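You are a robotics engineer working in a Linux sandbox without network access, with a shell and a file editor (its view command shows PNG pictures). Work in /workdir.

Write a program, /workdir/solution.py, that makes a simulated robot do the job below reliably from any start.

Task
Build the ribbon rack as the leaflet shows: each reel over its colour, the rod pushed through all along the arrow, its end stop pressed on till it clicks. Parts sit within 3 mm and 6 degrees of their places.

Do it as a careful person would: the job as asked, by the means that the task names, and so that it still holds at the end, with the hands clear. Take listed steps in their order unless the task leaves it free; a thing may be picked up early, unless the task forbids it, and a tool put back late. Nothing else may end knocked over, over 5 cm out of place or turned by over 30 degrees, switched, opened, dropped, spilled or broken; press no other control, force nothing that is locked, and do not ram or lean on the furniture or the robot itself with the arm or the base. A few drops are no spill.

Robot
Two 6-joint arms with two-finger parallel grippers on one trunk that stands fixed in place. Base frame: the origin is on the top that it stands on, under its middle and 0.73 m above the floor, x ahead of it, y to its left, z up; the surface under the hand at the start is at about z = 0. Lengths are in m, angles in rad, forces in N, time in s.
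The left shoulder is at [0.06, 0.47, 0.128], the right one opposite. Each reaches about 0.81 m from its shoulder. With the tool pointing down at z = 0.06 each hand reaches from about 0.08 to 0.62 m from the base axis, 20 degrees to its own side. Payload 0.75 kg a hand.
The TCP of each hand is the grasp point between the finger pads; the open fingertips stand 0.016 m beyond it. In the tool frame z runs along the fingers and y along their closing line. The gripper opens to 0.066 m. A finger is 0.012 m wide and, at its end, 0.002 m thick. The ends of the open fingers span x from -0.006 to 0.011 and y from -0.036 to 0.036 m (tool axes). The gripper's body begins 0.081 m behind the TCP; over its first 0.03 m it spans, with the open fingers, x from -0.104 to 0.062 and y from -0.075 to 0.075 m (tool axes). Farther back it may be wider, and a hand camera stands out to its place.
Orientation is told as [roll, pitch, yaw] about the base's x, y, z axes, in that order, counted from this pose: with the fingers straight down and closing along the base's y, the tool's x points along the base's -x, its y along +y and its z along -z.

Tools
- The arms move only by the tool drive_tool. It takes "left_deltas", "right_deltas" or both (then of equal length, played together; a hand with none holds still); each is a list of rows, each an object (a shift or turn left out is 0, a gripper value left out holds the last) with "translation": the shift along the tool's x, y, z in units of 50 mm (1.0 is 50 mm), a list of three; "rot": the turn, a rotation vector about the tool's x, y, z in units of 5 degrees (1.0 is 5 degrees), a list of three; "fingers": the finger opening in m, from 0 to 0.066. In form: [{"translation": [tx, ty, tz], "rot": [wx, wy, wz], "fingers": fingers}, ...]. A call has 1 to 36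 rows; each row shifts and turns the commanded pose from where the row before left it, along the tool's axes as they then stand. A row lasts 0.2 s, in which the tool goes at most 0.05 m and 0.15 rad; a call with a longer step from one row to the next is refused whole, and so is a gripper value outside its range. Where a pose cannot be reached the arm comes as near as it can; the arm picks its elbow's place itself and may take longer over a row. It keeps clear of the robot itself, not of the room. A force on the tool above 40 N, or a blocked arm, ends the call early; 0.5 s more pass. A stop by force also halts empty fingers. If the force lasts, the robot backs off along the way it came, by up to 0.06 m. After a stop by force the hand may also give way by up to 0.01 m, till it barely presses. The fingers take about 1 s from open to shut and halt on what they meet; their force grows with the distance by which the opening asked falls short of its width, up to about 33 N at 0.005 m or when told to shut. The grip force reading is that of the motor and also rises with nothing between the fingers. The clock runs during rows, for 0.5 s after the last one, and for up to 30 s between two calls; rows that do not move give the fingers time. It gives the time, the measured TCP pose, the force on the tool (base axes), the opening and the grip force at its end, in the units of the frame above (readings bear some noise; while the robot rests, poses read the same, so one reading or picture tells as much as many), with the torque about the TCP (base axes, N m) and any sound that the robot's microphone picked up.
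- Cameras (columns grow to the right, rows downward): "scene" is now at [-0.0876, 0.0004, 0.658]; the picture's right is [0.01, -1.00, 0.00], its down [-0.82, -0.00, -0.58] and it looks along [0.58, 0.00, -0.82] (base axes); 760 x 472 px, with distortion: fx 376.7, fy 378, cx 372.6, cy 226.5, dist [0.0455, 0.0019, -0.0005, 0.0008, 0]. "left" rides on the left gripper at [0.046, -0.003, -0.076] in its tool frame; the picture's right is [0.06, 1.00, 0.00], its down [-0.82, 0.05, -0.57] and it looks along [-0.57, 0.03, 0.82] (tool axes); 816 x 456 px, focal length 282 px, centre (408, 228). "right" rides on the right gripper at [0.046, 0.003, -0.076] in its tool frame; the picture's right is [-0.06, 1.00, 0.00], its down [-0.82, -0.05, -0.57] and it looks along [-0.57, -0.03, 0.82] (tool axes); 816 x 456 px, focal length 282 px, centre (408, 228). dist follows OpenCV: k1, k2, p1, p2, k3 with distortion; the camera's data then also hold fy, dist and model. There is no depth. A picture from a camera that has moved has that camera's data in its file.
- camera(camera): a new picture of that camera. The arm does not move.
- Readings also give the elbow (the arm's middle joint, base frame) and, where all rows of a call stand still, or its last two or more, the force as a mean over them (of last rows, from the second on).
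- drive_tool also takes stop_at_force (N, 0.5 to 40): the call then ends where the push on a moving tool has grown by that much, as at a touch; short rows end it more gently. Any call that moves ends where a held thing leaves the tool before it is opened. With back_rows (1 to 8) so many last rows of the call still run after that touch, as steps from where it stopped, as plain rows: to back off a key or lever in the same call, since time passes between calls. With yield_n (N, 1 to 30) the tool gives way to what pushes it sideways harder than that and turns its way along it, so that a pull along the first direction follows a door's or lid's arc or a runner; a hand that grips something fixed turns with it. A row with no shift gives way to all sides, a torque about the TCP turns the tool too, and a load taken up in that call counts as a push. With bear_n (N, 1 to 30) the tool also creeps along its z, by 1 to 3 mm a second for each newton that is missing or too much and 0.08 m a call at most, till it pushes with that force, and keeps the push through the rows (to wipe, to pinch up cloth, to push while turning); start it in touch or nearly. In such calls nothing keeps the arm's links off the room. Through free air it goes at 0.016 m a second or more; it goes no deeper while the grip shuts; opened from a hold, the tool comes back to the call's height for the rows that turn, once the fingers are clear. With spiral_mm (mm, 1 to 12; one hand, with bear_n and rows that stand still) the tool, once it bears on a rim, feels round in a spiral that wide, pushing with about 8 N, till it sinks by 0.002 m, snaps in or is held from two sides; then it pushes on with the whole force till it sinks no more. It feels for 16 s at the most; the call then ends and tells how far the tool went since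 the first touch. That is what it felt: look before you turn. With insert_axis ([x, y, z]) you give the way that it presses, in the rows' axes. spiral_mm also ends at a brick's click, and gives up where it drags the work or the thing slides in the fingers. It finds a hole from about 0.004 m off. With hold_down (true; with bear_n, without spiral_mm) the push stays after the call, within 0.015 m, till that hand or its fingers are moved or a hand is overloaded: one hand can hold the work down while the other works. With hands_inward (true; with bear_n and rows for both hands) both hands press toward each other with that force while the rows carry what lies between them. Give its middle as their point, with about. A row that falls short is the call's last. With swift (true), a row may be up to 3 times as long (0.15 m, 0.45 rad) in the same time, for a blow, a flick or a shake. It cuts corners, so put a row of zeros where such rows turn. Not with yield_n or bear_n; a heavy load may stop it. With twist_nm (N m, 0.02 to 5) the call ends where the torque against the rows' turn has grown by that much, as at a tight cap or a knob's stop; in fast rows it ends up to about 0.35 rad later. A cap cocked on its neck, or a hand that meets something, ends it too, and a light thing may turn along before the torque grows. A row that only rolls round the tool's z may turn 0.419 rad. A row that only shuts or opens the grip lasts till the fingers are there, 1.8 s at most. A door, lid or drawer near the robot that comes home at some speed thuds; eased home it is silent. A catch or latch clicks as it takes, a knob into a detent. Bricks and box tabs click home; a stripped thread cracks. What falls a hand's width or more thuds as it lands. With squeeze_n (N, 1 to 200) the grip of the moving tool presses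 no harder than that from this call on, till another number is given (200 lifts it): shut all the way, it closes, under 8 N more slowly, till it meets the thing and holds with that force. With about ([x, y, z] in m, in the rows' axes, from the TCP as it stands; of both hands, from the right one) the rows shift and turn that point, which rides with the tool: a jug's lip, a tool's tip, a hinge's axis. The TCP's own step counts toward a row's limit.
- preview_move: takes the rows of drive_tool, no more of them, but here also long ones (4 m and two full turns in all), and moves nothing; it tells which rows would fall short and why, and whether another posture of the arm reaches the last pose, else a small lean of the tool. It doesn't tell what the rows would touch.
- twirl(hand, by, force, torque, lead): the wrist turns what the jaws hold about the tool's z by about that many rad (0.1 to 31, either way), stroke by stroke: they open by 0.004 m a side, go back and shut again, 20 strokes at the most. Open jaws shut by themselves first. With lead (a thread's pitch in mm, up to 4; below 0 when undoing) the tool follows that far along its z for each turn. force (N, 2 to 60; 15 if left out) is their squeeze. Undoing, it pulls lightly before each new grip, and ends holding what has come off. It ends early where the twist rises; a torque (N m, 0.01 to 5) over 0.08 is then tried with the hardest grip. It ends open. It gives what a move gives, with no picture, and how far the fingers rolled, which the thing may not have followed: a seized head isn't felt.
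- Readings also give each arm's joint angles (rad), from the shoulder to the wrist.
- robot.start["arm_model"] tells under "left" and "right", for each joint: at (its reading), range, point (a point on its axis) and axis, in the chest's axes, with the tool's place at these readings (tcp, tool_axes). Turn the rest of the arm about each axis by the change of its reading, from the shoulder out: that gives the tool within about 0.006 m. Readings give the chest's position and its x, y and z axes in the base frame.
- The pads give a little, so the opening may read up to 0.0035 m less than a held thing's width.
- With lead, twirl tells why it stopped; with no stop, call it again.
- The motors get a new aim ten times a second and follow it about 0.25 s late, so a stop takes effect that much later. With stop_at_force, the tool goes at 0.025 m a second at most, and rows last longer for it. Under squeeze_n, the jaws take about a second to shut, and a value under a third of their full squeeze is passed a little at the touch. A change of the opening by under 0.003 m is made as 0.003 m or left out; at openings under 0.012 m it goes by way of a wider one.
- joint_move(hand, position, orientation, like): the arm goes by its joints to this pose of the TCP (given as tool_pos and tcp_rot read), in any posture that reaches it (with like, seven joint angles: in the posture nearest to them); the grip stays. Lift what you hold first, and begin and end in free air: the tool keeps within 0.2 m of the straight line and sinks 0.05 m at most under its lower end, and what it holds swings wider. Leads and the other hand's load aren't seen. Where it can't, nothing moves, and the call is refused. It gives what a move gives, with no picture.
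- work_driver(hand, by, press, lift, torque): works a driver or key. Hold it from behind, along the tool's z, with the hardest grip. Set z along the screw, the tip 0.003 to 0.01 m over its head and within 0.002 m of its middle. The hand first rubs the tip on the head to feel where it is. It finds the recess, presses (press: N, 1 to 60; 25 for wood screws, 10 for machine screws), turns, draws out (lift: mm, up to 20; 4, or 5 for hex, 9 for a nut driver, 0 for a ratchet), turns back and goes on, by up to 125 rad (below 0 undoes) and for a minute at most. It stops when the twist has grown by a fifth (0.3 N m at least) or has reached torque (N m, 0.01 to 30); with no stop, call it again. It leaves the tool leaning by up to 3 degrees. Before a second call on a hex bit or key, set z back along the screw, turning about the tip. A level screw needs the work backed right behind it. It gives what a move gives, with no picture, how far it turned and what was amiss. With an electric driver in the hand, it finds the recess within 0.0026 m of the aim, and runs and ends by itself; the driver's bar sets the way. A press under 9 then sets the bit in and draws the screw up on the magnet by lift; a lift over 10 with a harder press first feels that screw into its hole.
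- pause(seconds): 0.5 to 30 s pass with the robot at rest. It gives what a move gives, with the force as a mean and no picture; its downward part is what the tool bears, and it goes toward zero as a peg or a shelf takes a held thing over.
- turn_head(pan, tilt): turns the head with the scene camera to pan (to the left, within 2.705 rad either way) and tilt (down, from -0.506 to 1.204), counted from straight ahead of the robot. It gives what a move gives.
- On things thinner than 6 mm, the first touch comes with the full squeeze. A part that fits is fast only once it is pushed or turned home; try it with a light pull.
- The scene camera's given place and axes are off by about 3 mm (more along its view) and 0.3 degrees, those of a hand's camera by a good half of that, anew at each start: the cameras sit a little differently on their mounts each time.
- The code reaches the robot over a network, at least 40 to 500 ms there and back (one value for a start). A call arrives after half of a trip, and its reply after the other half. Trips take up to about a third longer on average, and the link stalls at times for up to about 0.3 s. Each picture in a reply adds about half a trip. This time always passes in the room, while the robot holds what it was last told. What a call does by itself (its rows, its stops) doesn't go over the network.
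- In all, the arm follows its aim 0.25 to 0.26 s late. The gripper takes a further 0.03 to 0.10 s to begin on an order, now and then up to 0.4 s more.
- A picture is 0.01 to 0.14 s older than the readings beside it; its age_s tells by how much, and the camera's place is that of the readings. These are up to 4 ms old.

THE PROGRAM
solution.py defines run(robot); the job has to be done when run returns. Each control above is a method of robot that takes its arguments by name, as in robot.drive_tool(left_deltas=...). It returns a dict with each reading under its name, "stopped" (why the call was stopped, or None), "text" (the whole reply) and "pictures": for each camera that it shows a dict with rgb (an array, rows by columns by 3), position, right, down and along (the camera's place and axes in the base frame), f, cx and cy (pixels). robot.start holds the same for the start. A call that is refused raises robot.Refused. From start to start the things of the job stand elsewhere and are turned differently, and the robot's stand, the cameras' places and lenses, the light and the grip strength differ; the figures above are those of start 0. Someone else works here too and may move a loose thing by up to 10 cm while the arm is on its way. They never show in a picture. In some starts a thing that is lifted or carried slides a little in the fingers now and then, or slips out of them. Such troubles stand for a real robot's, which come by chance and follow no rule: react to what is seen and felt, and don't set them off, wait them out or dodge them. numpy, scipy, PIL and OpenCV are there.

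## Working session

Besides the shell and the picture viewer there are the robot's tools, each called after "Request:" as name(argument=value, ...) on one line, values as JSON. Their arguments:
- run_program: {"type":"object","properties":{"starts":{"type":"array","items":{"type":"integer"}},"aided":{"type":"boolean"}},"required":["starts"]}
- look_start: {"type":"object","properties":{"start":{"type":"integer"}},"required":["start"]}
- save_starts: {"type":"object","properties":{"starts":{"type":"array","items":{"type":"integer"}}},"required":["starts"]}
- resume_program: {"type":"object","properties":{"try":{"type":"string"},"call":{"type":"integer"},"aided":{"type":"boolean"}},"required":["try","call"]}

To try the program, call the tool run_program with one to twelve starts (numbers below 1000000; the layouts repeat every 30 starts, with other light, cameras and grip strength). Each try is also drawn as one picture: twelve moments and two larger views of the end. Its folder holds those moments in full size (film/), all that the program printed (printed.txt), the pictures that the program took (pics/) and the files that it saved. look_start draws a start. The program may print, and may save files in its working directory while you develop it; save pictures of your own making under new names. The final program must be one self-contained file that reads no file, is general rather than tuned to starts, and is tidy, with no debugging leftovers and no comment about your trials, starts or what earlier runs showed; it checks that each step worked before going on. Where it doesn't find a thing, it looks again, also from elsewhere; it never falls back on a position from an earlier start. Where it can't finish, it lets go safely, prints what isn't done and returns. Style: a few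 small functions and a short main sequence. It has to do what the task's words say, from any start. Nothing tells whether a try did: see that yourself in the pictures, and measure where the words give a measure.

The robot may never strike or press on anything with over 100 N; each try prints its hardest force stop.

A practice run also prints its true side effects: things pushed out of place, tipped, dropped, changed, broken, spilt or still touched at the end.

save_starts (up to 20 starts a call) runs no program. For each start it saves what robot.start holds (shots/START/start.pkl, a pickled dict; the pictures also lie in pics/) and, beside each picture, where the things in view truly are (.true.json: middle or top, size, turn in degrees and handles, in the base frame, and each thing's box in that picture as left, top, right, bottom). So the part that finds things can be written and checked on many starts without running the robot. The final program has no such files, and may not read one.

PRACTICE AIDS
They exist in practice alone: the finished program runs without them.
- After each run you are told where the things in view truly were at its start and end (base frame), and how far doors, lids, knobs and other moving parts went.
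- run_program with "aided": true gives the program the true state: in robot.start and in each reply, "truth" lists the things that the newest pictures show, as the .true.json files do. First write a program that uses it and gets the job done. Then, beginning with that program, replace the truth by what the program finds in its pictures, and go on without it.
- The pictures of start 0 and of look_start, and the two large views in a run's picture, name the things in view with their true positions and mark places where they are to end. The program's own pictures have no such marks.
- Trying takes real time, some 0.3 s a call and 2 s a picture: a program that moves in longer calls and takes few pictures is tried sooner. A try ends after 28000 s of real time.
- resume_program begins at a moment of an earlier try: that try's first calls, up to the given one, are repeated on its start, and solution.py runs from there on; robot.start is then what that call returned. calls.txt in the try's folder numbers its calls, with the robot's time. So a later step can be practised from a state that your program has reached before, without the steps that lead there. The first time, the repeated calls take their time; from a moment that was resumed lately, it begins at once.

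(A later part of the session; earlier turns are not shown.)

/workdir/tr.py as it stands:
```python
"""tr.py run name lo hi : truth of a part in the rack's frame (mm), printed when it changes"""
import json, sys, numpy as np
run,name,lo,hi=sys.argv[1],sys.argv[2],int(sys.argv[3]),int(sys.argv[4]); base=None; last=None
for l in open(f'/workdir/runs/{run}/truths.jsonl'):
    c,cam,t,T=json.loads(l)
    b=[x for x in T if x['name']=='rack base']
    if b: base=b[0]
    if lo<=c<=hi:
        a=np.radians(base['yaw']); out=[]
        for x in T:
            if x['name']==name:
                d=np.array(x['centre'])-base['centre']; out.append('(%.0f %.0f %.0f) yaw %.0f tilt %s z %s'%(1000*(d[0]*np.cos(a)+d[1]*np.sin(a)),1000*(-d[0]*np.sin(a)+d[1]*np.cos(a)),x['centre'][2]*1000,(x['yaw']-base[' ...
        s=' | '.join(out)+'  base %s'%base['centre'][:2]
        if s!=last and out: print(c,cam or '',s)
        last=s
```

```bash
cd /workdir && for r in runs/046_start{64,65,69,74,75} runs/048_start{66,74,69,81}; do echo $r; awk '/SAVED guide bar after/,/SAVED scale after/' $r/log.txt | grep "WAY\|hold\|measure\|INSERT\|STOPPED" | cut -c1-150; done; python3 tr.py 046_start75 'guide bar' 600 760 | cut -c1-90 | head -40
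```

```text
runs/046_start64
 WAY right 14.75 1.25 3.00 14 [-12.0, 36.0, 88.0, 18.0, 59.0, -103.0] [36.0, 34.0, 85.0, 17.0, 57.0, -77.0]
  measure right guide bar 0.72 217 [0.0 -0.0 -0.0 -0.0 -0.0 0.0]
  hold 13.00 [-0.8 0.0 0.5 0.0 0.3 0.0]
  measure right guide bar 0.63 165 [0.0 -0.2 0.3 -0.0 0.1 -0.5]
  measure right guide bar 0.62 165 [-0.0 0.0 -0.0 -0.0 -0.0 -0.1]
  measure right guide bar 0.52 141 [-0.1 0.0 0.1 0.0 0.2 0.5]
 INSERT guide bar 0 [0.9 -0.4 -2.1 0.2 0.9 -0.1] [ 0.  -1.2  3. ]
  measure right guide bar 0.73 211 [0.1 -0.1 -0.3 0.0 -0.1 -0.1]
runs/046_start65
 WAY right 16.00 0.00 3.00 14 [37.0, 43.0, 77.0, -18.0, 78.0, 140.0] [52.0, 28.0, 97.0, 12.0, 31.0, -24.0]
  measure right guide bar 0.81 197 [-0.0 -0.0 0.0 -0.2 0.0 -0.0]
  hold 13.20 [1.1 0.0 0.8 0.0 0.1 0.0]
  measure right guide bar 0.45 137 [-0.5 -0.0 -0.8 -0.0 0.1 -0.1]
  measure right guide bar 0.53 137 [0.4 0.0 -0.3 0.0 -0.2 0.0]
  measure right guide bar 0.44 120 [0.1 0.0 -0.1 0.0 -0.4 -0.0]
 INSERT guide bar 0 [2.0 -0.5 0.6 -0.4 -0.2 -0.2] [ -6.9 -10.1   1.4]
  measure right guide bar 0.53 198 [0.2 -0.4 0.0 0.0 0.1 0.0]
runs/046_start69
 WAY right 14.75 1.25 3.00 14 [24.0, 45.0, 72.0, -13.0, 72.0, 127.0] [46.0, 27.0, 96.0, 11.0, 45.0, -40.0]
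  measure right guide bar 0.74 218 [-0.0 0.0 0.0 0.1 0.0 -0.0]
  hold 12.90 [1.1 0.0 -0.7 0.0 0.2 0.0]
  measure right guide bar 0.73 132 [0.0 -0.1 0.2 0.0 1.2 0.4]
  measure right guide bar 0.73 130 [-0.0 0.0 0.1 0.0 0.1 -0.0]
  measure right guide bar 0.82 130 [-0.3 -0.0 -0.1 -0.0 -0.8 -0.2]
 INSERT guide bar 0 [0.9 -0.5 2.5 -0.4 -0.1 -0.0] [ -8.3 -10.    2. ]
  measure right guide bar 0.88 217 [0.3 -0.6 0.4 0.0 0.1 -0.2]
runs/046_start74
 WAY right 16.00 0.00 3.00 14 [-13.0, 26.0, 106.0, 26.0, 61.0, -129.0] [37.0, 25.0, 101.0, 32.0, 48.0, -88.0]
  measure right guide bar 0.53 200 [-0.1 0.0 0.0 -0.1 0.1 0.0]
  hold 12.60 [-0.8 0.0 0.6 0.0 0.0 0.0]
  measure right guide bar 0.54 137 [-1.2 0.4 -1.9 0.1 0.5 -0.4]
  measure right guide bar 0.51 136 [0.2 0.1 -0.3 0.0 -0.0 -0.0]
  measure right guide bar 0.56 129 [1.3 -0.4 1.3 -0.1 0.3 0.7]
 INSERT guide bar 0 [5.9 -3.3 16.3 -1.0 -0.8 -0.0] [ -9.7 -11.1  26.6]
  measure right guide bar 0.70 131 [0.6 -0.2 -0.7 0.0 -0.1 0.1]
  measure right guide bar 0.63 115 [-0.0 0.1 0.1 0.1 0.1 -0.0]
 INSERT guide bar 1 [0.7 0.8 1.7 -0.1 0.1 -0.0] [1.9 0.4 4.1]
  measure right guide bar 0.78 193 [0.1 0.5 -0.6 -0.0 -0.2 0.0]
runs/046_start75
 WAY right 16.00 0.00 3.00 14 [-8.0, 17.0, 120.0, 34.0, 50.0, -117.0] [40.0, 32.0, 91.0, 30.0, 52.0, -88.0]
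  measure right guide bar 0.63 201 [0.1 0.0 0.0 0.1 -0.1 -0.0]
  hold 12.90 [-0.7 0.0 -0.4 0.0 0.1 0.0]
   STOPPED 690 stopped in row 11 (right hand): the held thing left the tool; the commanded pose is now the measured one
TROUBLE guide bar the right arm was stopped: stopped in row 11 (right hand): the held thing left the tool; the commanded pose is now the measured one
   find scale holder 246 0.83 0.79 0.82 0.75
 WAY right 16.00 0.00 3.00 14 [-3.0, 16.0, 122.0, 34.0, 49.0, -116.0] [40.0, 32.0, 91.0, 30.0, 53.0, -88.0]
  measure right guide bar 0.78 193 [0.0 -0.0 -0.0 -0.2 0.0 0.0]
  hold 13.30 [0.5 0.0 0.6 0.0 -0.0 0.0]
  measure right guide bar 0.44 135 [0.5 -0.1 0.5 -0.0 -0.2 -0.1]
  measure right guide bar 0.58 135 [0.1 -0.0 -0.1 -0.0 0.1 -0.1]
  measure right guide bar 0.59 115 [0.1 -0.1 -0.1 -0.0 0.6 0.2]
 INSERT guide bar 0 [0.7 -0.6 -1.6 0.1 0.5 -0.2] [1.9 0.6 3.3]
  measure right guide bar 0.89 197 [-0.3 0.2 -0.8 -0.0 -0.4 -0.1]
runs/048_start66
 WAY right 14.75 1.25 3.00 14 [7.0, 20.0, 113.0, 6.0, 33.0, -18.0] [47.0, 21.0, 105.0, 13.0, 42.0, -44.0]
  measure right guide bar 0.76 215 [0.0 0.0 -0.0 -0.0 -0.0 0.0]
  hold 12.90 [-0.1 0.0 0.5 0.0 0.0 0.0]
  measure right guide bar 0.60 142 [-0.0 -0.1 -0.1 -0.0 -0.0 0.2]
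  measure right guide bar 0.68 142 [-0.0 0.0 -0.2 -0.0 -0.5 0.1]
  measure right guide bar 0.80 126 [-0.2 0.1 0.4 -0.0 -0.3 -0.1]
 INSERT guide bar 0 [0.8 -0.1 0.3 0.1 0.2 -0.1] [-6.7 -8.8  3.2]
  measure right guide bar 0.85 214 [-0.0 -0.4 1.0 0.0 0.3 -0.2]
runs/048_start74
 WAY right 16.00 0.00 3.00 14 [-13.0, 26.0, 106.0, 26.0, 61.0, -129.0] [38.0, 26.0, 101.0, 32.0, 48.0, -87.0]
  measure right guide bar 0.64 194 [-0.0 -0.0 0.0 -0.1 0.0 -0.0]
  hold 12.80 [-0.2 0.0 0.3 0.0 -0.0 0.0]
  measure right guide bar 0.69 127 [0.1 -0.1 0.1 -0.0 2.4 -0.0]
  measure right guide bar 0.75 127 [0.1 -0.0 -0.1 -0.0 0.8 -0.0]
  measure right guide bar 0.65 109 [-0.2 0.1 0.2 0.0 0.3 0.1]
 INSERT guide bar 0 [0.9 0.9 1.0 -0.1 0.4 0.0] [ 0.2 -0.6  3.6]
  measure right guide bar 0.81 194 [0.0 0.6 -0.3 -0.0 -0.1 -0.0]
runs/048_start69
 WAY right 14.75 1.25 3.00 14 [24.0, 45.0, 72.0, -13.0, 72.0, 127.0] [46.0, 25.0, 98.0, 11.0, 44.0, -39.0]
  measure right guide bar 0.77 214 [-0.0 -0.0 0.0 -0.0 0.0 -0.0]
  hold 12.90 [-0.3 0.0 0.4 0.0 0.5 0.0]
  measure right guide bar 0.74 135 [0.1 -0.1 -0.1 -0.0 1.2 0.3]
  measure right guide bar 0.77 137 [0.2 -0.1 -0.1 -0.0 1.1 -0.1]
  measure right guide bar 0.86 124 [0.2 0.0 0.2 -0.0 1.2 -0.0]
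 INSERT guide bar 0 [1.2 -0.2 0.8 -0.4 0.9 0.1] [-5.  -5.3  2.4]
  measure right guide bar 0.89 208 [0.1 -0.1 0.2 0.0 -0.1 0.1]
runs/048_start81
 WAY right 7.25 8.75 3.89 14 [96.0, 1.0, 135.0, 2.0, 49.0, 13.0] [56.0, 36.0, 81.0, -3.0, 68.0, -33.0]
  measure right guide bar 0.68 289 [-0.1 0.0 -0.0 -0.0 -0.0 0.0]
  hold 12.70 [-0.7 0.0 0.0 0.0 -0.1 0.0]
  measure right guide bar 0.76 231 [-0.0 -0.1 0.4 -0.0 0.1 0.2]
  measure right guide bar 0.79 233 [-0.0 0.0 -0.2 0.0 -0.2 -0.0]
  measure right guide bar 0.82 225 [0.0 0.0 0.0 0.0 0.2 -0.1]
 INSERT guide bar 0 [0.5 0.1 0.4 -0.1 -0.1 0.1] [-4.7 -8.2  0.6]
  measure right guide bar 0.85 256 [0.0 -0.1 0.2 0.0 -0.1 -0.0]
600  (295 -80 5) yaw -26 tilt 0 z [0.0, 0.01]  base [0.33, -0.013]
688  (294 -79 14) yaw -26 tilt 4 z [0.0, 0.027]  base [0.33, -0.013]
689  (305 -86 62) yaw -25 tilt 28 z [0.0, 0.125]  base [0.33, -0.013]
690  (262 -84 5) yaw -22 tilt 0 z [0.0, 0.01]  base [0.33, -0.013]
713  (261 -84 5) yaw -22 tilt 0 z [0.0, 0.01]  base [0.33, -0.013]
714  (261 -85 22) yaw -22 tilt 0 z [0.016, 0.027]  base [0.33, -0.013]
715  (257 -87 116) yaw -21 tilt 1 z [0.109, 0.124]  base [0.33, -0.013]
716  (-15 -28 88) yaw 1 tilt 3 z [0.076, 0.1]  base [0.33, -0.013]
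717 right (-16 -29 88) yaw 1 tilt 3 z [0.076, 0.1]  base [0.33, -0.013]
718  (2 -30 56) yaw 0 tilt 1 z [0.049, 0.063]  base [0.33, -0.013]
719 right (2 -30 56) yaw 0 tilt 1 z [0.048, 0.063]  base [0.33, -0.013]
720  (1 -29 51) yaw 0 tilt 1 z [0.045, 0.058]  base [0.33, -0.013]
721  (1 -29 54) yaw 0 tilt 1 z [0.047, 0.061]  base [0.33, -0.013]
722  (-1 -27 55) yaw 0 tilt 1 z [0.047, 0.062]  base [0.33, -0.013]
723  (-1 -27 43) yaw 0 tilt 1 z [0.036, 0.049]  base [0.33, -0.013]
724  (0 -28 32) yaw 0 tilt 1 z [0.027, 0.037]  base [0.33, -0.013]
726  (0 -28 31) yaw 0 tilt 0 z [0.026, 0.036]  base [0.33, -0.013]
```

```bash
cd /workdir && python3 tr.py 048_start64 'guide bar' 400 440 | cut -c1-90; sed -n 432,440p runs/048_start64/calls.txt; sed -n 416,422p runs/048_start69/calls.txt; python3 mont.py runs/048_start64/d053_pick.jpg runs/048_start69/d051_pick.jpg runs/048_start64/d054_scene.jpg runs/048_start69/d052_scene.jpg -c 2 -s 0.7
```

```text
400  (373 12 5) yaw -23 tilt 0 z [0.0, 0.01]  base [0.397, -0.055]
417  (372 12 5) yaw -24 tilt 1 z [0.0, 0.01]  base [0.397, -0.055]
418  (372 12 5) yaw -24 tilt 0 z [0.0, 0.01]  base [0.397, -0.055]
435  (372 11 5) yaw -24 tilt 1 z [0.0, 0.01]  base [0.397, -0.055]
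436  (373 11 14) yaw -24 tilt 4 z [0.0, 0.027]  base [0.397, -0.055]
437  (384 5 63) yaw -24 tilt 28 z [0.0, 0.126]  base [0.397, -0.055]
438  (268 -9 7) yaw -22 tilt 90 z [0.0, 0.014]  base [0.396, -0.03]
432 824.6 s drive_tool
433 827.1 s drive_tool
434 828.6 s drive_tool
435 829.9 s drive_tool
436 831.4 s drive_tool
437 832.9 s drive_tool
438 837.0 s drive_tool
439 838.1 s drive_tool
440 839.4 s drive_tool
416 1016.0 s drive_tool
417 1019.1 s drive_tool
418 1021.3 s drive_tool
419 1022.7 s drive_tool
420 1024.6 s drive_tool
421 1027.0 s drive_tool
422 1028.7 s drive_tool
```

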